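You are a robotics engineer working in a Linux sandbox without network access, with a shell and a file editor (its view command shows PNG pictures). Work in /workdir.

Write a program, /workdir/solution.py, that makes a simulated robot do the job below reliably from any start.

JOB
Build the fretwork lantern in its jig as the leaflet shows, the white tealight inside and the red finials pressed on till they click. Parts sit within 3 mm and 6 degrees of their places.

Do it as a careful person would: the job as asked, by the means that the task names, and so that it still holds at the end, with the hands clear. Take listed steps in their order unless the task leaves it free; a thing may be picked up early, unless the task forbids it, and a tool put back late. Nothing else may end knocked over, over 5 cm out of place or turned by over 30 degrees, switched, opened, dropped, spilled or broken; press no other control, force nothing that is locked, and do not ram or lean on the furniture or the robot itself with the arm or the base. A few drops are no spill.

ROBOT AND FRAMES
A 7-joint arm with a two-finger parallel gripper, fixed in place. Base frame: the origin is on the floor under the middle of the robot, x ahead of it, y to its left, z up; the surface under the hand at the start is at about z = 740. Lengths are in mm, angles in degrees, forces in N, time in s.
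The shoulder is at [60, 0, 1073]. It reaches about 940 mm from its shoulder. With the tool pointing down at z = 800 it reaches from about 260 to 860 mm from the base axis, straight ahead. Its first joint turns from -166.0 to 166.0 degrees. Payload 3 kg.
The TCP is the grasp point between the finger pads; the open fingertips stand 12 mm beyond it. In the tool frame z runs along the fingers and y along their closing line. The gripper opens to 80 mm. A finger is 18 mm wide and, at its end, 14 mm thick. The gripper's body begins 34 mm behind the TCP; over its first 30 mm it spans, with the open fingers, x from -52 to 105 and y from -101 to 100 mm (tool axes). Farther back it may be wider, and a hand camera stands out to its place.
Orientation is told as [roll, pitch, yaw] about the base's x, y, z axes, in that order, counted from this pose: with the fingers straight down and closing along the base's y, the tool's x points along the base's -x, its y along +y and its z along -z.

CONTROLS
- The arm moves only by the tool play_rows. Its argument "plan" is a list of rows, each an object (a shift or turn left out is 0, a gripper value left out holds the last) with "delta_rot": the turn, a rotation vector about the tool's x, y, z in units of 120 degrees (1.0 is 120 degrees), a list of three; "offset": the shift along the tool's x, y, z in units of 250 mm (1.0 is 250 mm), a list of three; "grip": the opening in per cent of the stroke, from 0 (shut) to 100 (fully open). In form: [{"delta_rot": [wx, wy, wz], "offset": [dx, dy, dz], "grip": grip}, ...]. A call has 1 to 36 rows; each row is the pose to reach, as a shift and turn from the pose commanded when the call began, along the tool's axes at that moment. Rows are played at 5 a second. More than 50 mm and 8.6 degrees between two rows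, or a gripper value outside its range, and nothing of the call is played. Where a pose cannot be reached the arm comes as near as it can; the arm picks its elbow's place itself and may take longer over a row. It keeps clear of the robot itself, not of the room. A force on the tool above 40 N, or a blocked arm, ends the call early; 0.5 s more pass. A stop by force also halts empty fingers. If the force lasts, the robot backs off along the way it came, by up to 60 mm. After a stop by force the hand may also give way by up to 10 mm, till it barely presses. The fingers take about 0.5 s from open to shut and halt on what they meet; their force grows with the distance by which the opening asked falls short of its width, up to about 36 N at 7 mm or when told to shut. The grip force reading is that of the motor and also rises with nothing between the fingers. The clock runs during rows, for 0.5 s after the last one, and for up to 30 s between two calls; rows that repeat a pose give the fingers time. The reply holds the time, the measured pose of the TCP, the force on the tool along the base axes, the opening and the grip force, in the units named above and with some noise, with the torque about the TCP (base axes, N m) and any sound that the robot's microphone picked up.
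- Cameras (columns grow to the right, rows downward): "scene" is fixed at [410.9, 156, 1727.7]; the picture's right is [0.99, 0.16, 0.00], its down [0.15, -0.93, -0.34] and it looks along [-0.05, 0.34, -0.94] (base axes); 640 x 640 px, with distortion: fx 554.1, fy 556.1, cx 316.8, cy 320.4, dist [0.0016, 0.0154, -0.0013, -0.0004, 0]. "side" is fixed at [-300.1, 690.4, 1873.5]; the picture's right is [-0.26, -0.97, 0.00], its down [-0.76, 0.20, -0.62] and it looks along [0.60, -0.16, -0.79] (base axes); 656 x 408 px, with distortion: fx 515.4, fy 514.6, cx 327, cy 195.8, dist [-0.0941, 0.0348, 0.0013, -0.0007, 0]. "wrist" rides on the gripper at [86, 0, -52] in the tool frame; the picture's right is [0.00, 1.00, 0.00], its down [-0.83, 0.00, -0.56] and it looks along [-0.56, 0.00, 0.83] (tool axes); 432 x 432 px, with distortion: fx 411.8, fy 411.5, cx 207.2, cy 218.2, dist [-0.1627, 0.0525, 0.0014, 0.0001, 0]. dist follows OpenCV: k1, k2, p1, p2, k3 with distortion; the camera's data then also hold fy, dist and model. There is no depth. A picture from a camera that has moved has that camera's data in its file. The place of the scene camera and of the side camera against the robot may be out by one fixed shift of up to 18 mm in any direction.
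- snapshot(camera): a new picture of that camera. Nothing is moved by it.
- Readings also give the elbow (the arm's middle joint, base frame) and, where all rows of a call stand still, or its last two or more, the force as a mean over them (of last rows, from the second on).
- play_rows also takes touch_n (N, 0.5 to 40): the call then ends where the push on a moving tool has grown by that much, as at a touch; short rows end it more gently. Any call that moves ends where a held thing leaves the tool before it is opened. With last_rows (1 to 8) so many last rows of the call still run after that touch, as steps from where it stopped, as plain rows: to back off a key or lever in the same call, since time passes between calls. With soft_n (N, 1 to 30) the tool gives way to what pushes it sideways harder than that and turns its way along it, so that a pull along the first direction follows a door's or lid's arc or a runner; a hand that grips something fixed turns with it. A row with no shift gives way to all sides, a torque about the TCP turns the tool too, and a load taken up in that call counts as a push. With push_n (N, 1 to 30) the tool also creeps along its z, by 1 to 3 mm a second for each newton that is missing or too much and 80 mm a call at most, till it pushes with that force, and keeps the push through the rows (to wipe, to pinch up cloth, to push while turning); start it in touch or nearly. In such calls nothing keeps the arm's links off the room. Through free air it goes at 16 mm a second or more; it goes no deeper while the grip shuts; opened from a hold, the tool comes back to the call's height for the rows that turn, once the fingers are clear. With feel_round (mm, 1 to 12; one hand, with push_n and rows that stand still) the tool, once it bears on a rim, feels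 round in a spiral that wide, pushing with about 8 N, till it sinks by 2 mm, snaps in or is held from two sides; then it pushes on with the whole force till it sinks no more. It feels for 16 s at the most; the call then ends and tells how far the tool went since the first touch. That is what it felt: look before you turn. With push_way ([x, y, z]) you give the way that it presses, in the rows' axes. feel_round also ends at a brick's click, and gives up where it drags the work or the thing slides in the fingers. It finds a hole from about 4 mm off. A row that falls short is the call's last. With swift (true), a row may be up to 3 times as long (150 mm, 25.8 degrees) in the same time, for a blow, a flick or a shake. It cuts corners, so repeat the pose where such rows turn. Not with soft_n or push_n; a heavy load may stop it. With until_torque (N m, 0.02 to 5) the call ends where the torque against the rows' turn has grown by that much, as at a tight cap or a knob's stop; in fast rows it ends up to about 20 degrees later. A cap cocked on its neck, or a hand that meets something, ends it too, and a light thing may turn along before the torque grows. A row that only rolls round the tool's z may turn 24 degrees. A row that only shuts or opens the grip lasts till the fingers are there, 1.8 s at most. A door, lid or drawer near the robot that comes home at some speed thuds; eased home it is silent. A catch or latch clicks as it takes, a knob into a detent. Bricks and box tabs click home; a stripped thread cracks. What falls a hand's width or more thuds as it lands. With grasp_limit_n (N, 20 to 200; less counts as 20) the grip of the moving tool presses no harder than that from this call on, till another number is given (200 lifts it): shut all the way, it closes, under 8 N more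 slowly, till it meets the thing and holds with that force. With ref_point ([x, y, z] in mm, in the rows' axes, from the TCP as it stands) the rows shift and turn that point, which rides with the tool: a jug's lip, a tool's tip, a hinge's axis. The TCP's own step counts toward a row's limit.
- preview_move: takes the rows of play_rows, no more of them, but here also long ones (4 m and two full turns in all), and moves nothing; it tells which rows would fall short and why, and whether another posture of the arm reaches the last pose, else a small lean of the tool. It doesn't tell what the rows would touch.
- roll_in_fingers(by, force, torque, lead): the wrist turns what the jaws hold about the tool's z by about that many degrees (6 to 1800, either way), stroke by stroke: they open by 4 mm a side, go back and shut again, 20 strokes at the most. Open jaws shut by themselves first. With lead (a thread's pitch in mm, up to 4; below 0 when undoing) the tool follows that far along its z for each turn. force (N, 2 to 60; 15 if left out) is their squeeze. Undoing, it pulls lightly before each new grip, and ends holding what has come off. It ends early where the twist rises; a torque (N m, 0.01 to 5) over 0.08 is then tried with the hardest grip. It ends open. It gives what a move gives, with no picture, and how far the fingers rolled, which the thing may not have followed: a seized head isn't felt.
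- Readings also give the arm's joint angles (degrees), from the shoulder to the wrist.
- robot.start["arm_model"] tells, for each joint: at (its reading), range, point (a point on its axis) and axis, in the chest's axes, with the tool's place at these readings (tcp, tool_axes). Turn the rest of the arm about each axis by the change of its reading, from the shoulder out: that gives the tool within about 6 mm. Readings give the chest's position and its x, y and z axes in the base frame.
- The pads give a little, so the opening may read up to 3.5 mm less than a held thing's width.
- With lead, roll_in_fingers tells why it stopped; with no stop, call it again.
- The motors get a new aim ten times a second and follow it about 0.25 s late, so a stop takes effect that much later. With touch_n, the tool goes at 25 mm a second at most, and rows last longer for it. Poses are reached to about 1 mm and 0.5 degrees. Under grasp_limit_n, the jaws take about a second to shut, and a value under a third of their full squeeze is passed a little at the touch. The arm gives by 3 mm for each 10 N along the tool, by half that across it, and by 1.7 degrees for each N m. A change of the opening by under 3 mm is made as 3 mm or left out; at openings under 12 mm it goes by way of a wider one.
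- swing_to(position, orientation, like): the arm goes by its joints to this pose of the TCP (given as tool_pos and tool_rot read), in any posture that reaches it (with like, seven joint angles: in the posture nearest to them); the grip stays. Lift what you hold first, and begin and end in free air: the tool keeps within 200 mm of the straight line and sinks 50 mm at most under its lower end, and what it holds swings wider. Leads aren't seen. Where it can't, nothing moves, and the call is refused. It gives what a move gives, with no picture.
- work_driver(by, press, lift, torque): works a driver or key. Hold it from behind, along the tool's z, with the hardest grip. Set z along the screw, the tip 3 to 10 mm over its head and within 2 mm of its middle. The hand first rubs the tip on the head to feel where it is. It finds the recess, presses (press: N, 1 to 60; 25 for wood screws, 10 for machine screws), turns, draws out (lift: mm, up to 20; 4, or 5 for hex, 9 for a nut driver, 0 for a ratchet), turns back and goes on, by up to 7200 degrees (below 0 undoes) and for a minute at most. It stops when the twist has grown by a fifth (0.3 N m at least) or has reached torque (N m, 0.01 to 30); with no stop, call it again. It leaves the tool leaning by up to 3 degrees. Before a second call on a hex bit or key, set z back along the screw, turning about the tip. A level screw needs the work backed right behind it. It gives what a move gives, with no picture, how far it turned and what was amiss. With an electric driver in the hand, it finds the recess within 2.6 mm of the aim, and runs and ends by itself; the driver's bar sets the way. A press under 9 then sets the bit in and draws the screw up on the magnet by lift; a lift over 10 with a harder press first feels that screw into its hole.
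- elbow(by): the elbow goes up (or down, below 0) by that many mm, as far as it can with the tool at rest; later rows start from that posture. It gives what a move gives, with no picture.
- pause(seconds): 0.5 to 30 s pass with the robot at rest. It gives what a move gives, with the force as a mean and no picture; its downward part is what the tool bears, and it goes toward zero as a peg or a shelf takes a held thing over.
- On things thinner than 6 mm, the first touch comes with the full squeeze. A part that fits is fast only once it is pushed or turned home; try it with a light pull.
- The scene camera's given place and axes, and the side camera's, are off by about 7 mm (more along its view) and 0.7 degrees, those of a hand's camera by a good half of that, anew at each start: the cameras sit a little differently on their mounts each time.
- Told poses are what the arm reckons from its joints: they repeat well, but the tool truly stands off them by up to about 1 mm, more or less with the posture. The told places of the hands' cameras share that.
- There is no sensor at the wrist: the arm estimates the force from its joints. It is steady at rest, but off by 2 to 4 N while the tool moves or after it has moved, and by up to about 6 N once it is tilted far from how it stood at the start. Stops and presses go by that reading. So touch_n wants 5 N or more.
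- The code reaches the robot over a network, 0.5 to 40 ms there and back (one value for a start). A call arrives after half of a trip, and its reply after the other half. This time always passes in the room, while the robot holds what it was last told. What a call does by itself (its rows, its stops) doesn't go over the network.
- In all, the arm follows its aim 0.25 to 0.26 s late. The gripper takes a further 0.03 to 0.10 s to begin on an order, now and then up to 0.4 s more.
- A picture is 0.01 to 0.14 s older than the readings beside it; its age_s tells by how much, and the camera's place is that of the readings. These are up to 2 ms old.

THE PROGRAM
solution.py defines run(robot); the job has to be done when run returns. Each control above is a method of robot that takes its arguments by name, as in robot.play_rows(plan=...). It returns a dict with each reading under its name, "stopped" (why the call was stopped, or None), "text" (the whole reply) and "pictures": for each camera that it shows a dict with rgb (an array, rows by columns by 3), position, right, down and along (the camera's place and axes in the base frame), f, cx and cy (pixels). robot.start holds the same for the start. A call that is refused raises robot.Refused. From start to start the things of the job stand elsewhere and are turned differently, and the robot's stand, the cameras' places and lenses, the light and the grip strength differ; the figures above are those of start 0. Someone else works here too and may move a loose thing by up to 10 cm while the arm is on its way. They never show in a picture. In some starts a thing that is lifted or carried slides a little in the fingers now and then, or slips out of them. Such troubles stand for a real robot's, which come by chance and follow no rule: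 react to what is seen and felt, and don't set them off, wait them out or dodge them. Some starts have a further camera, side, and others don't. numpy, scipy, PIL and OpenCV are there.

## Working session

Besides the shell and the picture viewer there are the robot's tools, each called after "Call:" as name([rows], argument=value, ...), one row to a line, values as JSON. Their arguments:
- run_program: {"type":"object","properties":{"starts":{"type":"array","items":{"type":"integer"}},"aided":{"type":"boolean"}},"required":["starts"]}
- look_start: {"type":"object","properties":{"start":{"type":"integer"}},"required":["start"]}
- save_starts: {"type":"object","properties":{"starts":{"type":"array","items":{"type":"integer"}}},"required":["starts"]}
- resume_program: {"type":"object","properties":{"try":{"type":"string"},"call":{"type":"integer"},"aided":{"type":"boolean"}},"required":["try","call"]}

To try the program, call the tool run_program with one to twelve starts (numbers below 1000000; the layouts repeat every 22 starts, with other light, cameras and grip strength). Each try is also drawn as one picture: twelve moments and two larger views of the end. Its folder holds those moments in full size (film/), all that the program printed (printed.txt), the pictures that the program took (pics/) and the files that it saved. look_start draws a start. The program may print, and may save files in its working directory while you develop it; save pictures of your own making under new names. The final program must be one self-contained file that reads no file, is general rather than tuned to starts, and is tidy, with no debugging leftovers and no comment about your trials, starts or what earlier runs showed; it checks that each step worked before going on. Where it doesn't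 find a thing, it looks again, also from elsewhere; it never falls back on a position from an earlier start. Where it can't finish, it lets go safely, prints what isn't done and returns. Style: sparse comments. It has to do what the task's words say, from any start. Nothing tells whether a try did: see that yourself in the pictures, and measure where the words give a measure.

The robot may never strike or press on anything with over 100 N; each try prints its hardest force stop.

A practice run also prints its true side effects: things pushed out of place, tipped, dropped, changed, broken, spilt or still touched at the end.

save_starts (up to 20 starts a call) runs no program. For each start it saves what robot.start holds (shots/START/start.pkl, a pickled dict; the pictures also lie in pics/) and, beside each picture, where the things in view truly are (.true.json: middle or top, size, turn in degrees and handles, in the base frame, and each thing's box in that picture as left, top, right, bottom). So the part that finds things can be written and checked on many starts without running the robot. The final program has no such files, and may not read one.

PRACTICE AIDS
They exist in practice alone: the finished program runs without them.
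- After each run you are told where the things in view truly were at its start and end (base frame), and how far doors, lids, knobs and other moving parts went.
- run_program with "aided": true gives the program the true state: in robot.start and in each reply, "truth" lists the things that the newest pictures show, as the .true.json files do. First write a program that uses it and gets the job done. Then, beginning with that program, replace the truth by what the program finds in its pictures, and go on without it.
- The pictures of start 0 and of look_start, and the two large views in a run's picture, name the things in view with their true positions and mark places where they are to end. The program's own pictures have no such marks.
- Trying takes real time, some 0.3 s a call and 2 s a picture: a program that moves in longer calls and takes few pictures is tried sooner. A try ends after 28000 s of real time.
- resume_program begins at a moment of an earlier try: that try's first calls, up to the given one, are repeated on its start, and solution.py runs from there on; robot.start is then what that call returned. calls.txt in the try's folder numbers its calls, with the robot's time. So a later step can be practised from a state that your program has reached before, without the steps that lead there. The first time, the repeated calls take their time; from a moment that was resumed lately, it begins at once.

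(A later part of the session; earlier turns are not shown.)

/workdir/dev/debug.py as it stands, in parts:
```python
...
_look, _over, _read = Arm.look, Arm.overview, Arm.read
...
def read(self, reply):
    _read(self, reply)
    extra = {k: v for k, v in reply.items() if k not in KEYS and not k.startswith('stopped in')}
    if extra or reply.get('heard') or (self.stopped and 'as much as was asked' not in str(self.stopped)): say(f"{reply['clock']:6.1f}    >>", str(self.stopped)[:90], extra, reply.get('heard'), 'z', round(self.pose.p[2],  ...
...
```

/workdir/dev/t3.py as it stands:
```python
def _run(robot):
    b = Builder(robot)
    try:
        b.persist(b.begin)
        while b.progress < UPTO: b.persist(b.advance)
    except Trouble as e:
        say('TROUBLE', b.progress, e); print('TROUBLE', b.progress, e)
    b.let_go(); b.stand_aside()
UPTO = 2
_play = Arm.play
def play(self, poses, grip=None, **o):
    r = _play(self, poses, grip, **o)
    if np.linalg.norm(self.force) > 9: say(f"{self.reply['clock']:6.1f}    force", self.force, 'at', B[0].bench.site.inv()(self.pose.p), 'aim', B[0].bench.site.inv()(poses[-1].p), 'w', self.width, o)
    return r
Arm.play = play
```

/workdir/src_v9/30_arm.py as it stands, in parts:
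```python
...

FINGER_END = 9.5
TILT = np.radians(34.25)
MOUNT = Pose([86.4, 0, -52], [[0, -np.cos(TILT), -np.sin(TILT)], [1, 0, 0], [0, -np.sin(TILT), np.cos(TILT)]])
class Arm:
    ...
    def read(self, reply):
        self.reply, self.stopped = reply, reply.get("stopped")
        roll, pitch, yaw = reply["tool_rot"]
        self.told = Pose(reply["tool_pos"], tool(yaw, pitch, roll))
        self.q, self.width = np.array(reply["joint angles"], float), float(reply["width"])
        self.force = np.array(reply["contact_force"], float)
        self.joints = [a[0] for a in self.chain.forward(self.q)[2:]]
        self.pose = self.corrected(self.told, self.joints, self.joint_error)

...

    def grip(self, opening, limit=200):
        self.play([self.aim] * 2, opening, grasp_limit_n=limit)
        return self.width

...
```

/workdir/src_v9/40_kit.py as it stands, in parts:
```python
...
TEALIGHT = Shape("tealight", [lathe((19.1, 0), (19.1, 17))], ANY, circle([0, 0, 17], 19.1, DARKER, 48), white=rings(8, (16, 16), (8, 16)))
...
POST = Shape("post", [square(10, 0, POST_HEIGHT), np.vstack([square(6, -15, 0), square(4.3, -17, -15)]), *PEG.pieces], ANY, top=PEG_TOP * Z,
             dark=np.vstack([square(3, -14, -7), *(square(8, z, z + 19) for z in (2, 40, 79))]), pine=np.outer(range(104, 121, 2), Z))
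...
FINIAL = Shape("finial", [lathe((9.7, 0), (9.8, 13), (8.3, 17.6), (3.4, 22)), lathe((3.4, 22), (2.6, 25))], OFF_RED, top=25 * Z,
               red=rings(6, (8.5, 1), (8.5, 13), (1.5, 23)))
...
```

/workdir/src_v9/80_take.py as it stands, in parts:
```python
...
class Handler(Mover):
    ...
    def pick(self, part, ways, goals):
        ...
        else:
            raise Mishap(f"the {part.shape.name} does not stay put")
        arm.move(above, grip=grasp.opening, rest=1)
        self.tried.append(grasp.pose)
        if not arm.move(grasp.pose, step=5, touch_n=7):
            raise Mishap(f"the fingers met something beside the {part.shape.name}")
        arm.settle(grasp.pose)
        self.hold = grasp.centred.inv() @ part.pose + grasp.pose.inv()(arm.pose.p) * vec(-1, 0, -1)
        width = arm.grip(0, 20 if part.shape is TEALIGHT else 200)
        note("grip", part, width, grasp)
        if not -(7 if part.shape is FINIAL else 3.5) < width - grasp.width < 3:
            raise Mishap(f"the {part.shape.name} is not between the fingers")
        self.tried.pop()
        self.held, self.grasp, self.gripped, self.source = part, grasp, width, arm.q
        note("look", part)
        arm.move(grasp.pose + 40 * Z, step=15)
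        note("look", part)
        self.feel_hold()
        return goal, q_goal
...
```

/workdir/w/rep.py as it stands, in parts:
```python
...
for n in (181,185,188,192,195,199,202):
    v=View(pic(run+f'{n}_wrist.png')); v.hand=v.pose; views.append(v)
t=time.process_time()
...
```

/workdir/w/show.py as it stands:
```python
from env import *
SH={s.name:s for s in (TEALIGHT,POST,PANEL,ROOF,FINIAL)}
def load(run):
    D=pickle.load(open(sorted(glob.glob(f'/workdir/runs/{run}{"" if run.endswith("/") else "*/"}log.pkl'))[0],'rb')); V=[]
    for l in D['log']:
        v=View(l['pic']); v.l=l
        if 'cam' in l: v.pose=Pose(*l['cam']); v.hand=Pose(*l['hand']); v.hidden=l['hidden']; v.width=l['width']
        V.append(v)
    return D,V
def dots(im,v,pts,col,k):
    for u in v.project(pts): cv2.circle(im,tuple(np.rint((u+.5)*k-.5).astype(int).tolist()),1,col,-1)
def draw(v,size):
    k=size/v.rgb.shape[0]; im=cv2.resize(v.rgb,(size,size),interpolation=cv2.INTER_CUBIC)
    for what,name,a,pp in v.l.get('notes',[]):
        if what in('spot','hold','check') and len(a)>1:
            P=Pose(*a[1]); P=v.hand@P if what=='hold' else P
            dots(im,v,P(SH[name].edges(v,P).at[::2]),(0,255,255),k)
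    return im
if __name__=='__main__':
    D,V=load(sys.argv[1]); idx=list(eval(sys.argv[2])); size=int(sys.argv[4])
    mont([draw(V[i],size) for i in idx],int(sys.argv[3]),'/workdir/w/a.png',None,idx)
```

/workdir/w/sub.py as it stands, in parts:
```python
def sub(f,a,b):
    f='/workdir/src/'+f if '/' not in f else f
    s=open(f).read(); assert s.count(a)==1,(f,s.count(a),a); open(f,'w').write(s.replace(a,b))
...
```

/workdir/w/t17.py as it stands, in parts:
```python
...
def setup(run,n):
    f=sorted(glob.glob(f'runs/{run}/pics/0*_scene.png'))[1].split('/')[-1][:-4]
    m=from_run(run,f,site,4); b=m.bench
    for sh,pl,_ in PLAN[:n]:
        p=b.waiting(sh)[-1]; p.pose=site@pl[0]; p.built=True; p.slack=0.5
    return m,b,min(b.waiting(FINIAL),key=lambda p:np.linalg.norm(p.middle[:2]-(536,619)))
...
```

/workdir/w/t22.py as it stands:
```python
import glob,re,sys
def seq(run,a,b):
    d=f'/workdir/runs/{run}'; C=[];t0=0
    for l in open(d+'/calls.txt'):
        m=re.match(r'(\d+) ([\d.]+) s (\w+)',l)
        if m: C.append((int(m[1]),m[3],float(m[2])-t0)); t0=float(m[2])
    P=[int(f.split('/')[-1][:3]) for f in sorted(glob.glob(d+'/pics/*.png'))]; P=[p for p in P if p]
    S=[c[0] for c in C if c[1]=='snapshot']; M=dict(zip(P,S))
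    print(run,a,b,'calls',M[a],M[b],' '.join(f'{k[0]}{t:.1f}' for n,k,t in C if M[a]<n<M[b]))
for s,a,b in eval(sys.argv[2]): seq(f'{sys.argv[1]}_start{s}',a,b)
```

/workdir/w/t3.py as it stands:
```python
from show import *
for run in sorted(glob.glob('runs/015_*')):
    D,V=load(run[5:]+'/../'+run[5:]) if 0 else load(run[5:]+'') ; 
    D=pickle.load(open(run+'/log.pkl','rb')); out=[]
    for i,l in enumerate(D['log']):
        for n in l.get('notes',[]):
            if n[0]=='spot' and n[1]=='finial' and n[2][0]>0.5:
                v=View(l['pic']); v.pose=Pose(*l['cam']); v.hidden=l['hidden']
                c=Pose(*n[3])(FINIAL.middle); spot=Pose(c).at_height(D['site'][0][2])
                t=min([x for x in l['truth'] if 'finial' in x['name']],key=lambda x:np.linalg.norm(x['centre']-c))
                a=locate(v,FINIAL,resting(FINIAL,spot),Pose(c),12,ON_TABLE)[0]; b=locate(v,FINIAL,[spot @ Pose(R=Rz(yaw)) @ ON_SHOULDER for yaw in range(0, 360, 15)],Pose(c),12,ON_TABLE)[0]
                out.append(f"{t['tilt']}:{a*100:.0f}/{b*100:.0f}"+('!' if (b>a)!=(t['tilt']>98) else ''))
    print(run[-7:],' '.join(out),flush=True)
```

View /workdir/runs/041_start166/film.png

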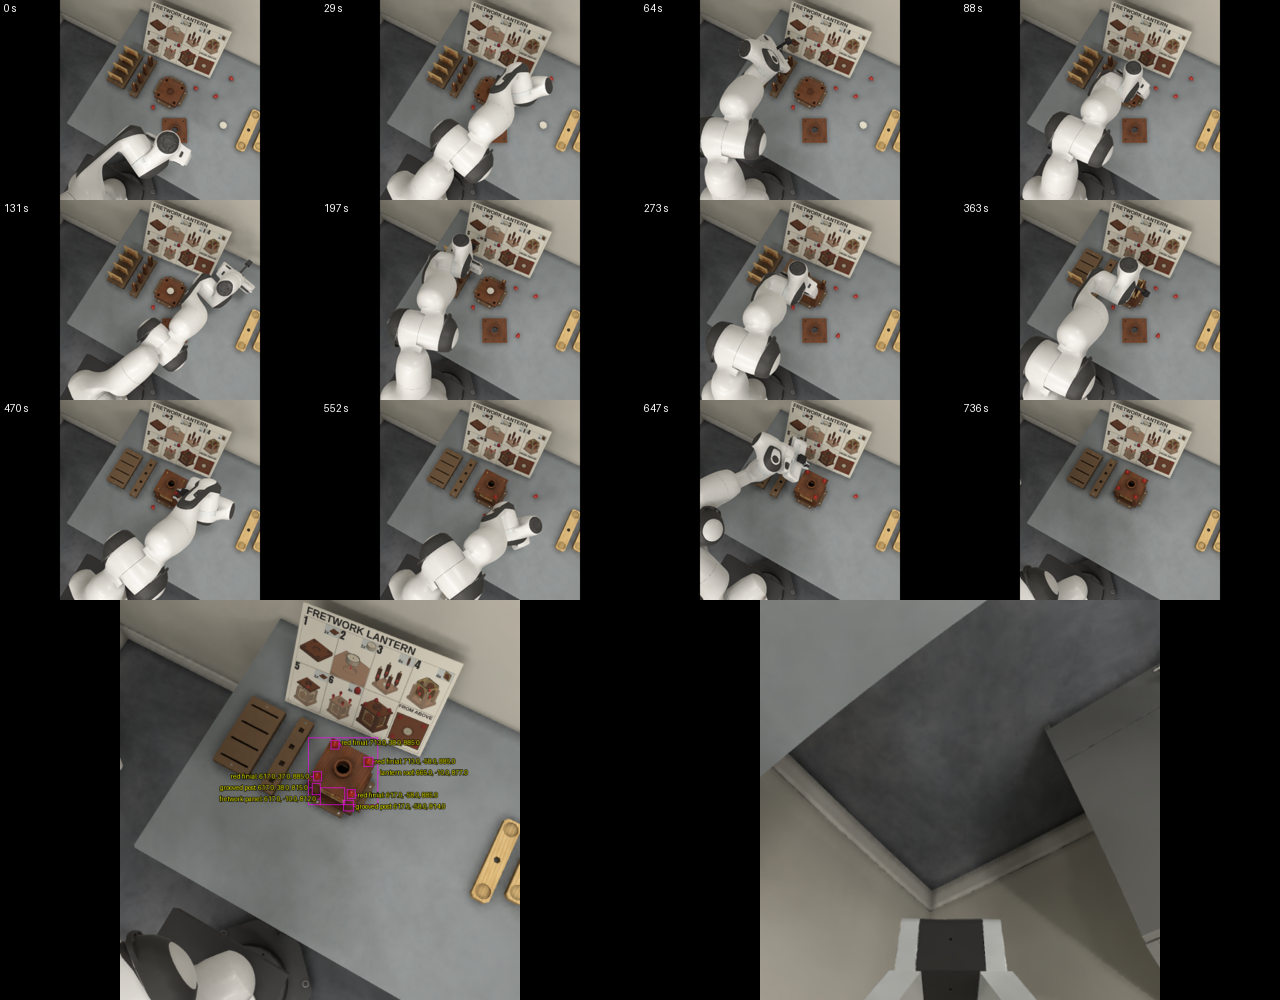

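```bash
cd /workdir && python3 w/t22.py 041 "[(166,a,b) for a,b in zip(*(lambda L:(L,L[1:]))([70,76,85,95,100,106,133,153,157,177,182,207,211,230,233,237,257,262,278,284,302,307,323,327,332,352,355,360,371,386,391,409,414,431,440,454,458,477,486,502,506,522,532,550]))]" | cut -d' ' -f2-; ls runs/040_start144/pics/*.png | xargs -n1 basename | sed 's/_wrist.png//; s/_scene.png/S/; s/_side.png/D/' | tr '\n' ' '
```

```text
70 76 calls 59 64 s3.8 s2.7 p1.7 p1.1
76 85 calls 64 71 p1.4 p3.1 p1.7 p1.1 s1.6 p0.9
85 95 calls 71 80 p0.8 p1.9 p0.7 p0.7 p1.5 p0.7 p1.1 p1.3
95 100 calls 80 84 p1.0 s3.2 p0.9
100 106 calls 84 89 s12.7 s3.0 p1.4 p1.1
106 133 calls 89 110 p3.6 p3.1 p0.7 p1.1 p1.2 p1.2 p15.4 p2.1 p1.1 p0.9 p0.7 p0.7 p1.5 p1.6 p1.1 p1.3 p2.7 s1.7 p0.9 p0.9
133 153 calls 110 128 p1.0 p3.1 p0.7 p0.7 p1.1 p1.1 s5.4 p0.9 p0.7 p1.9 p0.7 p0.7 p1.7 p1.0 p1.1 p1.6 p1.3
153 157 calls 128 132 s3.2 p0.9 p0.9
157 177 calls 132 150 p1.0 p3.1 p0.7 p0.7 p0.7 p1.1 p1.1 s1.5 p0.9 p0.7 p1.9 p0.7 p1.6 p0.9 p1.1 p1.3 p1.3
177 182 calls 150 154 s5.0 p0.9 p0.9
182 207 calls 154 177 p1.1 p3.1 p0.7 p1.1 p1.1 s4.7 p0.9 p0.7 p1.9 p1.7 p0.9 p0.7 p1.1 p0.7 p0.7 p0.7 p0.7 p1.5 p0.9 p1.1 p1.2 p1.4
207 211 calls 177 181 s4.6 p0.9 p0.9
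211 230 calls 181 198 p1.0 p3.1 p0.8 p0.7 p1.1 s1.8 p1.7 p0.7 p1.9 p0.7 p0.8 p1.5 p0.9 p1.2 p1.1 p1.3
230 233 calls 198 201 s2.4 p0.9
233 237 calls 201 205 s5.3 p1.0 p1.1
237 257 calls 205 223 p1.1 p3.1 p0.9 p1.1 p1.5 s2.2 p0.9 p0.7 p1.9 p0.7 p0.7 p0.7 p1.5 p4.1 p1.1 p1.5 p1.3
257 262 calls 223 228 p2.6 s2.3 p0.9 p1.1
262 278 calls 228 243 p1.1 p3.1 p1.1 p1.1 p1.5 s1.4 p1.0 p0.7 p1.9 p1.5 p4.1 p1.1 p0.9 p1.3
278 284 calls 243 248 p2.6 s1.5 p0.9 p0.9
284 302 calls 248 265 p1.1 p3.1 p1.1 p1.1 p1.5 s2.2 p1.6 p0.7 p1.9 p0.8 p0.7 p1.5 p4.1 p1.1 p1.5 p1.3
302 307 calls 265 270 p3.1 s1.5 p0.9 p0.9
307 323 calls 270 285 p1.1 p3.2 p1.1 p1.1 p1.5 s2.2 p1.1 p0.7 p1.9 p1.5 p4.1 p1.1 p1.1 p1.3
323 327 calls 285 288 s2.4 p0.9
327 332 calls 288 293 s5.7 s2.0 p0.9 p1.1
332 352 calls 293 312 p1.4 p6.1 p0.8 p0.7 p1.1 p1.1 p1.4 s1.8 p0.9 p0.7 p2.0 p0.6 p0.8 p1.5 p1.1 p1.1 p0.9 p1.3
352 355 calls 312 315 s2.9 p0.9
355 360 calls 315 320 s6.5 s1.8 p1.9 p1.1
360 371 calls 320 330 p3.2 p3.1 p0.7 p0.7 p1.1 p1.1 p1.7 s4.1 p0.9
371 386 calls 330 345 p0.7 p1.9 p0.7 p1.7 p0.8 p1.1 p1.3 p1.1 p0.8 s2.0 p0.9 p6.6 p0.7 p0.9
386 391 calls 345 349 s4.5 p1.1 p1.1
391 409 calls 349 366 p2.0 p3.1 p1.1 p1.1 p1.3 s1.5 p1.3 p0.7 p1.6 p1.7 p1.1 p1.3 p1.2 s2.7 p1.2 p1.1
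409 414 calls 366 371 p2.7 s2.3 p1.5 p0.9
414 431 calls 371 387 p2.2 p3.1 p1.1 p1.1 p1.5 s3.6 p1.6 p1.5 p1.7 p1.1 p1.3 s2.1 s1.8 p1.0 p1.1
431 440 calls 387 396 p2.1 p3.1 p0.7 p1.1 p1.1 p1.1 s6.1 p0.9
440 454 calls 396 409 p0.8 p2.0 p1.7 p0.7 p0.9 p1.5 p1.1 s1.8 p0.9 p6.6 p0.7 p0.9
454 458 calls 409 413 s3.8 p1.4 p1.1
458 477 calls 413 431 p2.5 p3.1 p1.1 p1.1 p1.1 s1.6 p1.1 p0.7 p0.7 p1.5 p1.7 p1.1 p1.3 p1.1 s3.6 p0.9 p1.1
477 486 calls 431 440 p2.0 p3.1 p1.1 p1.1 p2.1 s2.0 s1.9 p1.3
486 502 calls 440 455 p0.7 p1.9 p0.7 p1.8 p0.7 p0.9 p1.3 p1.1 p1.3 s2.6 p1.3 p6.4 p0.7 p0.9
502 506 calls 455 459 s3.2 p1.1 p1.1
506 522 calls 459 474 p2.4 p3.1 p1.1 p1.1 s2.3 p1.0 p1.5 p1.7 p0.9 p1.3 s2.1 s1.9 p0.9 p0.9
522 532 calls 474 484 p2.1 p3.1 p0.7 p1.1 p1.1 p2.7 s2.7 s2.8 p1.7
532 550 calls 484 501 p0.8 p1.9 p0.7 p0.7 p1.7 p0.7 p0.9 p1.3 p1.1 p1.4 s2.1 s1.9 p1.6 p6.5 p0.7 p0.9
000S 000D 000 006S 011 016 021 026 030 035 040 045 052 057 060 064 067 071S 077 086 096 100S 106 132 149 154 170 175 194 199 214 217S 221 238 243 260 266 285 290 309 313S 318 334 337S 342 346 357 376 380 399 404 427 436 450 454 471 482 496 500 519 533 549 
```

```bash
cd /workdir && cat > dev/t4.py <<'EOF'
UPTO = 14
_note = note
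def note(what, *a):
    if what != 'look': _note(what, *a)
EOF
./mk dev/t3.py dev/t4.py
```

```text
1831 solution.py
```

Call:
run_program(starts=[166])

```text
start 166: the program ran to its end; ended at 726 s after 488 calls; force stops 0; side effects: none; picture: runs/042_start166/film.png
truly, at the start (base frame, mm): white tealight middle [636.0, -343.0, 748.0], turned 43.0 degrees; lantern roof middle [489.0, -129.0, 755.0], turned 29.0 degrees; grooved post middle [581.0, 160.0, 815.0], turned -90.0 degrees; fretwork panel middle [581.0, 280.0, 794.0], turned -90.0 degrees; grooved post middle [637.0, 160.0, 815.0], turned 0.0 degrees; fretwork panel middle [637.0, 280.0, 794.0], turned -90.0 degrees; grooved post middle [693.0, 160.0, 815.0], turned 0.0 degrees; fretwork panel middle [693.0, 280.0, 794.0], turned -90.0 degrees; grooved post middle [749.0, 160.0, 815.0], turned -90.0 degrees; fretwork panel middle [749.0, 280.0, 794.0], turned -90.0 degrees; red finial middle [542.0, 31.0, 750.0], turned -147.0 degrees; red finial middle [753.0, -123.0, 750.0], turned 35.0 degrees; red finial middle [761.0, -239.0, 750.0], turned 140.0 degrees; red finial middle [897.0, -275.0, 750.0], turned -90.0 degrees; lantern base middle [665.0, -10.0, 751.0], turned -90.0 degrees
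truly, at the end (base frame, mm): white tealight middle [665.0, -10.0, 763.0], turned 79.0 degrees; lantern roof middle [665.0, -10.0, 877.0], turned 0.0 degrees; grooved post middle [617.0, 38.0, 814.0], turned -90.0 degrees; fretwork panel middle [665.0, 38.0, 812.0], turned 180.0 degrees; grooved post middle [713.0, 38.0, 814.0], turned -180.0 degrees; fretwork panel middle [617.0, -10.0, 812.0], turned -90.0 degrees; grooved post middle [617.0, -58.0, 814.0], turned 0.0 degrees; fretwork panel middle [713.0, -10.0, 812.0], turned -90.0 degrees; grooved post middle [713.0, -58.0, 814.0], turned 90.0 degrees; fretwork panel middle [666.0, -58.0, 812.0], turned 180.0 degrees; red finial middle [713.0, 38.0, 885.0], turned 105.0 degrees; red finial middle [713.0, -58.0, 885.0], turned -75.0 degrees; red finial middle [617.0, 38.0, 885.0], turned 88.0 degrees; red finial middle [617.0, -58.0, 885.0], turned -71.0 degrees
clock 726.3 real 432 MB 199
```

```bash
cd /workdir && cp final_v6.py solution.py; grep -n ">>\|force\|REFUSED\|lowered\|MISHAP" runs/042_start166/notes.txt | cut -c1-330
```

```text
10:  91.5 #16 lowered tealight [ 0.53  0.03 -1.24] z 774.1 F [1.4 0.9 2.4] 
15: 125.8 #19 REFUSED  [ -23.3   69.9    6.2   59.    -1.7    7.8 -186.7] [-40.39  34.8    2.74 105.13  27.2   76.88  27.29] it found no way there; nothing moved z 840.4 F [ 1.9 -1.8 -2. ] 
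18: 174.6 #20 lowered post [ 0.21  0.08 -0.13] z 855.6 F [-0.5 -0.2  0.4] 
22: 196.8 #22 lowered post [0.18 0.49 0.09] z 855.7 F [-1.5  0.3  5.1] 
26: 224.5 #24 lowered post [-0.52 -0.01  0.02] z 856.5 F [-0.8  1.9  1.4] 
30: 248.4 #26 lowered post [0.01 0.2  0.12] z 855.4 F [ 1.  -0.6  3.6] 
34: 284.2 #29 lowered panel [0.33 0.13 0.09] z 852.1 F [-1.2  2.2  4.6] 
38: 316.4 #31 lowered panel [-0.32  0.32 -0.1 ] z 851.8 F [0.5 2.2 3.9] 
42: 348.2 #33 lowered panel [0.26 0.24 0.  ] z 851.2 F [-0.8 -0.3  3.2] 
46: 380.5 #35 lowered panel [ 0.37 -0.47 -0.17] z 852.0 F [-1.1  1.6  0.6] 
50: 417.9 #38 lowered roof [ 0.51 -0.3  -0.01] z 886.0 F [0.1 0.6 0.6] 
55: 452.1 #42 lowered finial [ 0.12 -0.3  -1.41] z 887.4 F [ 0.2  1.5 -0.1] 
56: 466.7    >> stopped in row 30: the force on the tool changed by as much as was asked; the commanded po {} snap z 909.3 F [0.3 2.9 1.8] w 0.0
67: 559.8 #48 lowered finial [ 0.39 -0.25 -0.98] z 887.5 F [-0.8  0.8  1.7] 
68: 573.4    >> stopped in row 30: the force on the tool changed by as much as was asked; the commanded po {} snap z 909.5 F [-0.9  0.3  1.3] w 0.0
76: 628.9 #52 lowered finial [-0.31  0.48 -1.03] z 885.7 F [3.  1.5 0.1] 
77: 646.0    >> stopped in row 30: the force on the tool changed by as much as was asked; the commanded po {} snap z 909.2 F [0.6 2.6 2.7] w 0.0
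85: 701.6 #56 lowered finial [-0.18  0.2  -1.29] z 887.5 F [ 1.9  0.4 -0.1] 
86: 719.4    >> stopped in row 29: the force on the tool changed by as much as was asked; the commanded po {} snap z 909.2 F [0.  0.5 2.6] w 0.0
```

```bash
cd /workdir && cat > solution.py <<'EOF'
def run(robot):
    s = robot.start
    print({k: s.get(k) for k in ('clock', 'stopped', 'stops so far', 'tool_pos', 'contact_force', 'width')})
EOF
sed -n 154,178p runs/041_start166/calls.txt | tr '\n' ';'
```

```text
154 220.2 s snapshot;155 221.3 s play_rows;156 224.4 s play_rows;157 225.1 s play_rows;158 226.2 s play_rows;159 227.3 s play_rows;160 232.0 s swing_to;161 232.9 s play_rows;162 233.6 s play_rows;163 235.5 s play_rows;164 237.2 s play_rows;165 238.1 s play_rows;166 238.8 s play_rows;167 239.9 s play_rows;168 240.6 s play_rows;169 241.3 s play_rows;170 242.0 s play_rows;171 242.7 s play_rows;172 244.2 s play_rows;173 245.1 s play_rows;174 246.2 s play_rows;175 247.4 s play_rows;176 248.8 s play_rows;177 248.8 s snapshot;178 253.4 s swing_to;
```

Call:
resume_program(try="041_start166", call=165)

```text
start 166: the program ran to its end; ended at 238 s after 0 calls; force stops 0; side effects: ln post1 is still touched; picture: runs/043_start166/film.png
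truly, at the start (base frame, mm): white tealight middle [636.0, -343.0, 748.0], turned 43.0 degrees; lantern roof middle [489.0, -129.0, 755.0], turned 29.0 degrees; grooved post middle [581.0, 160.0, 815.0], turned -90.0 degrees; fretwork panel middle [581.0, 280.0, 794.0], turned -90.0 degrees; grooved post middle [637.0, 160.0, 815.0], turned 0.0 degrees; fretwork panel middle [637.0, 280.0, 794.0], turned -90.0 degrees; grooved post middle [693.0, 160.0, 815.0], turned 0.0 degrees; fretwork panel middle [693.0, 280.0, 794.0], turned -90.0 degrees; grooved post middle [749.0, 160.0, 815.0], turned -90.0 degrees; fretwork panel middle [749.0, 280.0, 794.0], turned -90.0 degrees; red finial middle [542.0, 31.0, 750.0], turned -147.0 degrees; red finial middle [753.0, -123.0, 750.0], turned 35.0 degrees; red finial middle [761.0, -239.0, 750.0], turned 140.0 degrees; red finial middle [897.0, -275.0, 750.0], turned -90.0 degrees; lantern base middle [665.0, -10.0, 751.0], turned -90.0 degrees
truly, at the end (base frame, mm): white tealight middle [664.0, -11.0, 763.0], turned 75.0 degrees; lantern roof middle [489.0, -129.0, 755.0], turned 29.0 degrees; grooved post middle [581.0, 160.0, 815.0], turned -90.0 degrees; fretwork panel middle [581.0, 280.0, 794.0], turned -90.0 degrees; grooved post middle [714.0, 39.0, 846.0], turned 180.0 degrees; fretwork panel middle [637.0, 280.0, 794.0], turned -90.0 degrees; grooved post middle [617.0, -59.0, 814.0], turned 0.0 degrees; fretwork panel middle [693.0, 280.0, 794.0], turned -90.0 degrees; grooved post middle [713.0, -58.0, 814.0], turned 90.0 degrees; fretwork panel middle [749.0, 280.0, 794.0], turned -90.0 degrees; red finial middle [542.0, 31.0, 750.0], turned -147.0 degrees; red finial middle [753.0, -123.0, 750.0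], turned 35.0 degrees; red finial middle [761.0, -239.0, 750.0], turned 140.0 degrees; red finial middle [524.0, -251.0, 750.0], turned -84.0 degrees; lantern base middle [665.0, -10.0, 751.0], turned -90.0 degrees; leaflet middle [923.0, 49.0, 873.0], turned -86.0 degrees
{'clock': 238.1, 'stopped': None, 'stops so far': None, 'tool_pos': [712.7, 38.9, 887.2], 'contact_force': [1.0, 2.6, -2.3], 'width': 19.7}
```

```bash
cd /workdir && cat > solution.py <<'EOF'
def run(robot):
    s = robot.start
    print({k: v for k, v in s.items() if k not in ('pictures', 'arm_model', 'text', 'chest axes', 'chest position', 'elbow')})
EOF
```

```text
(no output)
```

Call:
resume_program(try="041_start166", call=164)

```text
start 166: the program ran to its end; ended at 237 s after 0 calls; force stops 0; side effects: ln post1 is still touched; picture: runs/044_start166/film.png
truly, at the start (base frame, mm): white tealight middle [636.0, -343.0, 748.0], turned 43.0 degrees; lantern roof middle [489.0, -129.0, 755.0], turned 29.0 degrees; grooved post middle [581.0, 160.0, 815.0], turned -90.0 degrees; fretwork panel middle [581.0, 280.0, 794.0], turned -90.0 degrees; grooved post middle [637.0, 160.0, 815.0], turned 0.0 degrees; fretwork panel middle [637.0, 280.0, 794.0], turned -90.0 degrees; grooved post middle [693.0, 160.0, 815.0], turned 0.0 degrees; fretwork panel middle [693.0, 280.0, 794.0], turned -90.0 degrees; grooved post middle [749.0, 160.0, 815.0], turned -90.0 degrees; fretwork panel middle [749.0, 280.0, 794.0], turned -90.0 degrees; red finial middle [542.0, 31.0, 750.0], turned -147.0 degrees; red finial middle [753.0, -123.0, 750.0], turned 35.0 degrees; red finial middle [761.0, -239.0, 750.0], turned 140.0 degrees; red finial middle [897.0, -275.0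, 750.0], turned -90.0 degrees; lantern base middle [665.0, -10.0, 751.0], turned -90.0 degrees
truly, at the end (base frame, mm): white tealight middle [664.0, -11.0, 763.0], turned 75.0 degrees; lantern roof middle [489.0, -129.0, 755.0], turned 29.0 degrees; grooved post middle [581.0, 160.0, 815.0], turned -90.0 degrees; fretwork panel middle [581.0, 280.0, 794.0], turned -90.0 degrees; grooved post middle [713.0, 38.0, 828.0], turned 180.0 degrees; fretwork panel middle [637.0, 280.0, 794.0], turned -90.0 degrees; grooved post middle [617.0, -59.0, 814.0], turned 0.0 degrees; fretwork panel middle [693.0, 280.0, 794.0], turned -90.0 degrees; grooved post middle [713.0, -58.0, 814.0], turned 90.0 degrees; fretwork panel middle [749.0, 280.0, 794.0], turned -90.0 degrees; red finial middle [542.0, 31.0, 750.0], turned -147.0 degrees; red finial middle [753.0, -123.0, 750.0], turned 35.0 degrees; red finial middle [761.0, -239.0, 750.0], turned 140.0 degrees; red finial middle [524.0, -251.0, 750.0], turned -84.0 degrees; lantern base middle [664.0, -10.0, 751.0], turned -90.0 degrees; leaflet middle [923.0, 49.0, 873.0], turned -86.0 degrees
{'stopped': "stopped in row 5: the force on the tool changed by as much as was asked; the commanded pose now lies on the row's line, as far along as the tool got", 'clock': 237.2, 'tool_pos': [712.2, 38.5, 869.2], 'tool_rot': [-0.3, -0.1, -90.2], 'contact_force': [-2.7, 1.0, -1.4], 'wrist_torque': [-0.03, -0.12, 0.08], 'width': 19.7, 'grasp_force': 44.1, 'joint angles': [4.9, 32.6, -1.7, 103.2, 1.2, 44.5, 92.9], "joints allow a turn about the tool's z of": [50.0, -330.0], 'stopped in row 5': "the force on the tool changed by as much as was asked; the commanded pose now lies on the row's line, as far along as the tool got"}
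```

Call:
resume_program(try="041_start166", call=504)

```text
start 166: the program ran to its end; ended at 737 s after 0 calls; force stops 1, the hardest at 40 N; side effects: none; picture: runs/045_start166/film.png
truly, at the start (base frame, mm): white tealight middle [636.0, -343.0, 748.0], turned 43.0 degrees; lantern roof middle [489.0, -129.0, 755.0], turned 29.0 degrees; grooved post middle [581.0, 160.0, 815.0], turned -90.0 degrees; fretwork panel middle [581.0, 280.0, 794.0], turned -90.0 degrees; grooved post middle [637.0, 160.0, 815.0], turned 0.0 degrees; fretwork panel middle [637.0, 280.0, 794.0], turned -90.0 degrees; grooved post middle [693.0, 160.0, 815.0], turned 0.0 degrees; fretwork panel middle [693.0, 280.0, 794.0], turned -90.0 degrees; grooved post middle [749.0, 160.0, 815.0], turned -90.0 degrees; fretwork panel middle [749.0, 280.0, 794.0], turned -90.0 degrees; red finial middle [542.0, 31.0, 750.0], turned -147.0 degrees; red finial middle [753.0, -123.0, 750.0], turned 35.0 degrees; red finial middle [761.0, -239.0, 750.0], turned 140.0 degrees; red finial middle [897.0, -275.0, 750.0], turned -90.0 degrees; lantern base middle [665.0, -10.0, 751.0], turned -90.0 degrees
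truly, at the end (base frame, mm): white tealight middle [665.0, -10.0, 763.0], turned 75.0 degrees; lantern roof middle [665.0, -10.0, 877.0], turned 0.0 degrees; grooved post middle [617.0, 38.0, 815.0], turned -90.0 degrees; fretwork panel middle [665.0, 38.0, 812.0], turned 180.0 degrees; grooved post middle [713.0, 38.0, 814.0], turned -180.0 degrees; fretwork panel middle [617.0, -10.0, 812.0], turned -90.0 degrees; grooved post middle [617.0, -58.0, 814.0], turned 0.0 degrees; fretwork panel middle [713.0, -10.0, 812.0], turned -90.0 degrees; grooved post middle [713.0, -58.0, 815.0], turned 90.0 degrees; red finial middle [713.0, 38.0, 885.0], turned 84.0 degrees; red finial middle [713.0, -58.0, 885.0], turned -74.0 degrees; red finial middle [617.0, 38.0, 885.0], turned 88.0 degrees; red finial middle [617.0, -58.0, 885.0], turned -74.0 degrees
{'stopped': None, 'clock': 736.8, 'tool_pos': [310.1, 429.2, 1060.3], 'tool_rot': [0.2, 0.2, 54.1], 'contact_force': [-0.6, 1.5, 1.8], 'wrist_torque': [-0.03, 0.05, 0.03], 'width': 0.0, 'grasp_force': 31.4, 'joint angles': [58.2, -7.8, 1.4, 129.2, 0.5, 58.7, 5.3], "joints allow a turn about the tool's z of": [110.0, -210.0], 'stops so far': '1, the hardest at 40 N'}
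```

Call:
resume_program(try="041_start166", call=330)

```text
start 166: the program ran to its end; ended at 471 s after 0 calls; force stops 1, the hardest at 40 N; side effects: ln finial3 is still touched; picture: runs/046_start166/film.png
truly, at the start (base frame, mm): white tealight middle [636.0, -343.0, 748.0], turned 43.0 degrees; lantern roof middle [489.0, -129.0, 755.0], turned 29.0 degrees; grooved post middle [581.0, 160.0, 815.0], turned -90.0 degrees; fretwork panel middle [581.0, 280.0, 794.0], turned -90.0 degrees; grooved post middle [637.0, 160.0, 815.0], turned 0.0 degrees; fretwork panel middle [637.0, 280.0, 794.0], turned -90.0 degrees; grooved post middle [693.0, 160.0, 815.0], turned 0.0 degrees; fretwork panel middle [693.0, 280.0, 794.0], turned -90.0 degrees; grooved post middle [749.0, 160.0, 815.0], turned -90.0 degrees; fretwork panel middle [749.0, 280.0, 794.0], turned -90.0 degrees; red finial middle [542.0, 31.0, 750.0], turned -147.0 degrees; red finial middle [753.0, -123.0, 750.0], turned 35.0 degrees; red finial middle [761.0, -239.0, 750.0], turned 140.0 degrees; red finial middle [897.0, -275.0, 750.0], turned -90.0 degrees; lantern base middle [665.0, -10.0, 751.0], turned -90.0 degrees
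truly, at the end (base frame, mm): white tealight middle [665.0, -10.0, 763.0], turned 75.0 degrees; lantern roof middle [665.0, -10.0, 877.0], turned 0.0 degrees; grooved post middle [616.0, 38.0, 814.0], turned -90.0 degrees; fretwork panel middle [665.0, 38.0, 812.0], turned 180.0 degrees; grooved post middle [713.0, 38.0, 815.0], turned -180.0 degrees; fretwork panel middle [617.0, -10.0, 812.0], turned -90.0 degrees; grooved post middle [617.0, -58.0, 815.0], turned 0.0 degrees; fretwork panel middle [713.0, -10.0, 812.0], turned -90.0 degrees; grooved post middle [713.0, -58.0, 814.0], turned 90.0 degrees; fretwork panel middle [665.0, -58.0, 812.0], turned -180.0 degrees; red finial middle [542.0, 31.0, 750.0], turned -147.0 degrees; red finial middle [753.0, -123.0, 750.0], turned 35.0 degrees; red finial middle [761.0, -239.0, 750.0], turned 140.0 degrees; red finial middle [617.0, -58.0, 931.0], turned -73.0 degrees; lantern base middle [665.0, -10.0, 751.0], turned -90.0 degrees; leaflet middle [923.0, 49.0, 873.0], turned -86.0 degrees
{'stopped': None, 'clock': 470.6, 'tool_pos': [616.1, -63.4, 929.0], 'tool_rot': [0.3, -57.9, 89.7], 'contact_force': [0.5, 1.3, 0.2], 'wrist_torque': [0.16, 0.17, 0.06], 'width': 18.3, 'grasp_force': 43.7, 'joint angles': [-25.2, 26.7, 3.4, 110.1, 51.6, 79.4, -139.1], 'stops so far': '1, the hardest at 40 N', 'taken': ''}
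```

Call:
resume_program(try="041_start166", call=185)

```text
start 166: the program ran to its end; ended at 261 s after 0 calls; force stops 1, the hardest at 40 N; side effects: ln post0 is still touched; picture: runs/047_start166/film.png
truly, at the start (base frame, mm): white tealight middle [636.0, -343.0, 748.0], turned 43.0 degrees; lantern roof middle [489.0, -129.0, 755.0], turned 29.0 degrees; grooved post middle [581.0, 160.0, 815.0], turned -90.0 degrees; fretwork panel middle [581.0, 280.0, 794.0], turned -90.0 degrees; grooved post middle [637.0, 160.0, 815.0], turned 0.0 degrees; fretwork panel middle [637.0, 280.0, 794.0], turned -90.0 degrees; grooved post middle [693.0, 160.0, 815.0], turned 0.0 degrees; fretwork panel middle [693.0, 280.0, 794.0], turned -90.0 degrees; grooved post middle [749.0, 160.0, 815.0], turned -90.0 degrees; fretwork panel middle [749.0, 280.0, 794.0], turned -90.0 degrees; red finial middle [542.0, 31.0, 750.0], turned -147.0 degrees; red finial middle [753.0, -123.0, 750.0], turned 35.0 degrees; red finial middle [761.0, -239.0, 750.0], turned 140.0 degrees; red finial middle [897.0, -275.0, 750.0], turned -90.0 degrees; lantern base middle [665.0, -10.0, 751.0], turned -90.0 degrees
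truly, at the end (base frame, mm): white tealight middle [665.0, -10.0, 763.0], turned 75.0 degrees; lantern roof middle [489.0, -129.0, 755.0], turned 29.0 degrees; grooved post middle [581.0, 161.0, 815.0], turned -90.0 degrees; fretwork panel middle [581.0, 280.0, 794.0], turned -90.0 degrees; grooved post middle [713.0, 38.0, 814.0], turned 180.0 degrees; fretwork panel middle [637.0, 280.0, 794.0], turned -90.0 degrees; grooved post middle [617.0, -58.0, 814.0], turned 0.0 degrees; fretwork panel middle [693.0, 280.0, 794.0], turned -90.0 degrees; grooved post middle [713.0, -58.0, 814.0], turned 90.0 degrees; fretwork panel middle [749.0, 280.0, 794.0], turned -90.0 degrees; red finial middle [542.0, 31.0, 750.0], turned -147.0 degrees; red finial middle [753.0, -123.0, 750.0], turned 35.0 degrees; red finial middle [761.0, -239.0, 750.0], turned 140.0 degrees; red finial middle [524.0, -251.0, 750.0], turned -84.0 degrees; lantern base middle [665.0, -10.0, 751.0], turned -90.0 degrees; leaflet middle [923.0, 49.0, 873.0], turned -86.0 degrees
{'stopped': 'stopped in row 1: the force on the tool passed its limit at 40 N (the readings are from after the stop); the commanded pose is now the measured one', 'clock': 260.8, 'tool_pos': [580.8, 160.5, 856.1], 'tool_rot': [0.1, 0.1, 0.3], 'contact_force': [0.9, 0.7, 4.5], 'mean force': [0.97, 2.42, 2.98], 'wrist_torque': [-0.02, 0.15, -0.06], 'width': 21.5, 'grasp_force': 9.7, 'joint angles': [15.4, 19.4, 1.7, 128.4, -0.9, 32.3, 17.5], "joints allow a turn about the tool's z of": [140.0, -260.0], 'stops so far': '1, the hardest at 40 N', 'stopped in row 1': 'the force on the tool passed its limit at 40 N (the readings are from after the stop); the commanded pose is now the measured one'}
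```

```bash
cd /workdir && cp -r src src_v10 && cat > w/ed.py <<'EOF'
from sub import *
sub('80_take.py','''        width = arm.grip(0, 20 if part.shape is TEALIGHT else 200)
''','''        for limit in {TEALIGHT: [GENTLE], POST: [GENTLE, FIRM]}.get(part.shape, [FIRM]):
            width = arm.grip(0, limit)
''')
sub('80_take.py','''        if not -(7 if part.shape is FINIAL else 3.5) < width''','''        if arm.stopped or not -(7 if part.shape is FINIAL else 3.5) < width''')
sub('30_arm.py','''FINGER_END = 9.5
''','''FINGER_END, GENTLE, FIRM = 9.5, 20, 200
''')
sub('30_arm.py','def grip(self, opening, limit=200):','def grip(self, opening, limit=FIRM):')
sub('30_arm.py','''        self.force = np.array(reply["contact_force"], float)
''','')
sub('/workdir/dev/debug.py','''    _read(self, reply)
''','''    _read(self, reply); self.force = np.array(reply["contact_force"], float)
''')
EOF
python3 w/ed.py && cat > dev/t5.py <<'EOF'
UPTO = 5
EOF
./mk dev/t3.py dev/t4.py dev/t5.py; python3 w/t15.py 041 "[(145,149),(145,177),(145,192),(145,219),(145,510)]"; cp w/m.png w/m1.png;  python3 w/t15.py 041 "[(134,112),(137,135),(138,390),(139,161),(141,362)]"; cp w/m.png w/m2.png; python3 w/t15.py 041 "[(143,357),(143,412),(151,135),(158,135)]"; cp w/m.png w/m3.png
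```

```text
1832 solution.py
```

Call:
run_program(starts=[166,158])

```text
start 166: the program ran to its end; ended at 275 s after 193 calls; force stops 0; side effects: none; picture: runs/048_start166/film.png
truly, at the start (base frame, mm): white tealight middle [636.0, -343.0, 748.0], turned 43.0 degrees; lantern roof middle [489.0, -129.0, 755.0], turned 29.0 degrees; grooved post middle [581.0, 160.0, 815.0], turned -90.0 degrees; fretwork panel middle [581.0, 280.0, 794.0], turned -90.0 degrees; grooved post middle [637.0, 160.0, 815.0], turned 0.0 degrees; fretwork panel middle [637.0, 280.0, 794.0], turned -90.0 degrees; grooved post middle [693.0, 160.0, 815.0], turned 0.0 degrees; fretwork panel middle [693.0, 280.0, 794.0], turned -90.0 degrees; grooved post middle [749.0, 160.0, 815.0], turned -90.0 degrees; fretwork panel middle [749.0, 280.0, 794.0], turned -90.0 degrees; red finial middle [542.0, 31.0, 750.0], turned -147.0 degrees; red finial middle [753.0, -123.0, 750.0], turned 35.0 degrees; red finial middle [761.0, -239.0, 750.0], turned 140.0 degrees; red finial middle [897.0, -275.0, 750.0], turned -90.0 degrees; lantern base middle [665.0, -10.0, 751.0], turned -90.0 degrees
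truly, at the end (base frame, mm): white tealight middle [665.0, -11.0, 763.0], turned 79.0 degrees; lantern roof middle [489.0, -129.0, 755.0], turned 29.0 degrees; grooved post middle [617.0, 38.0, 814.0], turned -90.0 degrees; fretwork panel middle [581.0, 280.0, 794.0], turned -90.0 degrees; grooved post middle [713.0, 38.0, 814.0], turned 179.0 degrees; fretwork panel middle [637.0, 280.0, 794.0], turned -90.0 degrees; grooved post middle [617.0, -58.0, 814.0], turned 0.0 degrees; fretwork panel middle [693.0, 280.0, 794.0], turned -90.0 degrees; grooved post middle [713.0, -58.0, 814.0], turned 90.0 degrees; fretwork panel middle [749.0, 280.0, 794.0], turned -90.0 degrees; red finial middle [542.0, 31.0, 750.0], turned -147.0 degrees; red finial middle [753.0, -123.0, 750.0], turned 35.0 degrees; red finial middle [761.0, -239.0, 750.0], turned 140.0 degrees; red finial middle [524.0, -251.0, 750.0], turned -84.0 degrees
clock 274.6 real 152 MB 200

start 158: the program ran to its end; ended at 453 s after 268 calls; force stops 0; side effects: none; picture: runs/048_start158/film.png
truly, at the start (base frame, mm): white tealight middle [769.0, 214.0, 748.0], turned -75.0 degrees; lantern roof middle [495.0, 238.0, 755.0], turned 104.0 degrees; grooved post middle [368.0, 524.0, 815.0], turned -45.0 degrees; fretwork panel middle [284.0, 609.0, 794.0], turned -45.0 degrees; grooved post middle [408.0, 564.0, 815.0], turned 45.0 degrees; fretwork panel middle [323.0, 648.0, 794.0], turned -45.0 degrees; grooved post middle [448.0, 603.0, 815.0], turned 45.0 degrees; fretwork panel middle [363.0, 688.0, 794.0], turned -45.0 degrees; grooved post middle [487.0, 643.0, 815.0], turned -45.0 degrees; fretwork panel middle [402.0, 728.0, 794.0], turned -45.0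 degrees; red finial middle [671.0, 306.0, 750.0], turned -50.0 degrees; red finial middle [536.0, 619.0, 750.0], turned -150.0 degrees; red finial middle [713.0, 434.0, 750.0], turned -147.0 degrees; red finial middle [844.0, 280.0, 750.0], turned -110.0 degrees; lantern base middle [548.0, 463.0, 751.0], turned -45.0 degrees
truly, at the end (base frame, mm): white tealight middle [547.0, 463.0, 763.0], turned -34.0 degrees; lantern roof middle [495.0, 238.0, 755.0], turned 104.0 degrees; grooved post middle [480.0, 463.0, 814.0], turned -45.0 degrees; fretwork panel middle [284.0, 609.0, 794.0], turned -45.0 degrees; grooved post middle [547.0, 531.0, 814.0], turned -135.0 degrees; fretwork panel middle [323.0, 648.0, 794.0], turned -45.0 degrees; grooved post middle [547.0, 395.0, 814.0], turned 45.0 degrees; fretwork panel middle [363.0, 688.0, 794.0], turned -45.0 degrees; grooved post middle [615.0, 463.0, 814.0], turned 135.0 degrees; fretwork panel middle [402.0, 728.0, 794.0], turned -45.0 degrees; red finial middle [671.0, 306.0, 750.0], turned -50.0 degrees; red finial middle [536.0, 619.0, 750.0], turned -150.0 degrees; red finial middle [713.0, 434.0, 750.0], turned -147.0 degrees; red finial middle [844.0, 280.0, 750.0], turned -110.0 degrees
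clock 453.1 real 324 MB 273
```

```bash
cd /workdir && d=$(ls -d runs/*_start166 | tail -1); e=$(ls -d runs/*_start158 | tail -1); grep -h ">>\|force\| grip \|lowered\|MISHAP" $d/notes.txt $e/notes.txt | cut -c1-170
```

```text
  84.0 #15 grip tealight 36.8 F 16.3 [1.  0.5 0.2] err [ 0.25  0.19  0.3   0.08 -0.1   0.24] rot [  0.   0. -40.] q [-30.  47.  -1.  96.   1.  36.   9.]
  93.9 #16 lowered tealight [ 0.38 -0.24 -0.71] z 774.4 F [ 1.5 -0.8  1.1] 
 126.5 #19 grip finial 24.4 F 43.7 [ 1.3  0.5 -0.4] err [ 0.11 -0.06 -0.04 -0.25  0.27 -0.08] rot [  0.  44. 165.] q [ -23.   86.    8.   42.   -2.    8. -188.]
 167.4 #20 grip post 19.7 F 43.9 [ 0.8  0.7 -0.5] err [ 0.44 -0.1  -0.06  0.07 -0.11 -0.19] rot [0. 0. 0.] q [13. 42.  0. 88. -0. 49. 13.]
 183.7 #20 lowered post [ 0.33 -0.19 -0.1 ] z 856.2 F [-1.4  0.9  4.1] 
 200.1 #22 grip post 19.7 F 43.6 [ 2.  -0.3  0.5] err [-0.08  0.24  0.14  0.14 -0.2  -0.21] rot [ -0.  -0. 180.] q [  12.   34.    2.  104.   -1.   43. -165.]
 210.4 #22 lowered post [-0.21  0.27  0.5 ] z 856.1 F [0.2 0.4 2. ] STOP
 226.4 #24 grip post 19.7 F 43.7 [ 1.1 -0.3 -1. ] err [-0.12  0.19 -0.01 -0.3  -0.06 -0.13] rot [ 0. -0. 90.] q [ 15.  26.   0. 117.   0.  37. -75.]
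 239.2 #24 lowered post [0.71 0.02 0.29] z 856.4 F [-1.7  1.9  1.5] 
 256.1 #26 grip post 19.7 F 43.8 [-0.4  0.8  0. ] err [-0.28  0.18 -0.04 -0.28  0.   -0.19] rot [0. 0. 0.] q [ 15.  19.   2. 128.  -0.  32.  17.]
 266.3 #26 lowered post [-0.25  0.06  0.03] z 856.3 F [-0.9  1.4  1.8] 
  82.1 #15 grip tealight 37.0 F 18.2 [-0.3  2.5  1. ] err [ 0.29  0.56 -0.25  0.1   0.22  0.01] rot [-0.  0. 10.] q [17. 59.  0. 73. -0. 48.  7.]
  92.8 #16 lowered tealight [ 0.11 -0.71 -0.99] z 773.3 F [0.6 2.  1.5] 
 131.1 #19 grip post 19.8 F 30.7 [0.3 1.6 1.4] err [-0.26  0.46 -0.78  0.19 -0.38  0.19] rot [-0. -0. 45.] q [57. 56. -1. 64.  0. 60. 12.]
 145.3 #19 lowered post [-0.04 -0.72  0.6 ] z 855.8 F [0.1 1.2 3.7] 
 184.6 #22 grip post 19.8 F 29.9 [0.4 2.8 1.2] err [ 0.02  0.23  0.11 -0.29 -0.08 -0.14] rot [ 0.  0. 45.] q [40. 45. -0. 83.  0. 52. -6.]
 196.3 #22 lowered post [-0.47 -0.46 -0.22] z 854.5 F [0.2 1.9 2.7] 
 228.6 #24 grip post 19.5 F 29.7 [-0.5  1.4  0.8] err [ 0.44 -0.09 -0.56 -0.02  0.22 -0.03] rot [ 0.  0. 45.] q [55. 56.  2. 63. -2. 61. 12.]
 240.3 #24 lowered post [0.18 0.11 0.42] z 855.7 F [-0.4  0.   4.8] 
 264.9 #26 grip post 19.8 F 29.9 [-0.6  1.3 -0.7] err [-0.56  0.11  0.11 -0.02 -0.28  0.08] rot [ 0. -0. 45.] q [56. 44.  1. 85. -1. 50. 13.]
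 266.0    >> stopped in row 3: the held thing left the tool; the commanded pose is now the measured one {} None z 895.3 F [-1.1  1.4  0.8] w 0.0
 266.0 #26 MISHAP  the post slipped in the fingers z 895.3 F [-1.1  1.4  0.8] STOP
 353.8 #35 grip post 19.8 F 29.6 [-0.1  1.4  1.2] err [ 0.54  0.06 -0.29 -0.02 -0.18  0.06] rot [ 0. -0. 44.] q [56. 44.  1. 86. -1. 50. 14.]
 366.4 #35 lowered post [-0.48 -0.18  0.13] z 855.3 F [-0.1  0.3  3.8] 
 392.6 #37 grip post 19.8 F 30.4 [0.  0.8 1.3] err [ 0.16 -0.27  0.2   0.38 -0.42  0.02] rot [ -0.  -0. 135.] q [ 56.  35.   3. 102.  -2.  43. -76.]
 406.8 #37 lowered post [-0.15 -0.3  -0.21] z 854.5 F [-0.6  0.5  4.3] 
 430.8 #39 grip post 19.8 F 30.0 [ 0.7  1.7 -0.3] err [ 0.01 -0.1   0.08  0.07  0.12 -0.01] rot [-0.  0. 45.] q [ 57.  28.   3. 115.  -2.  38.  16.]
 443.6 #39 lowered post [-0.55 -0.28 -0.  ] z 854.8 F [-0.4  0.4  3.9] 
```

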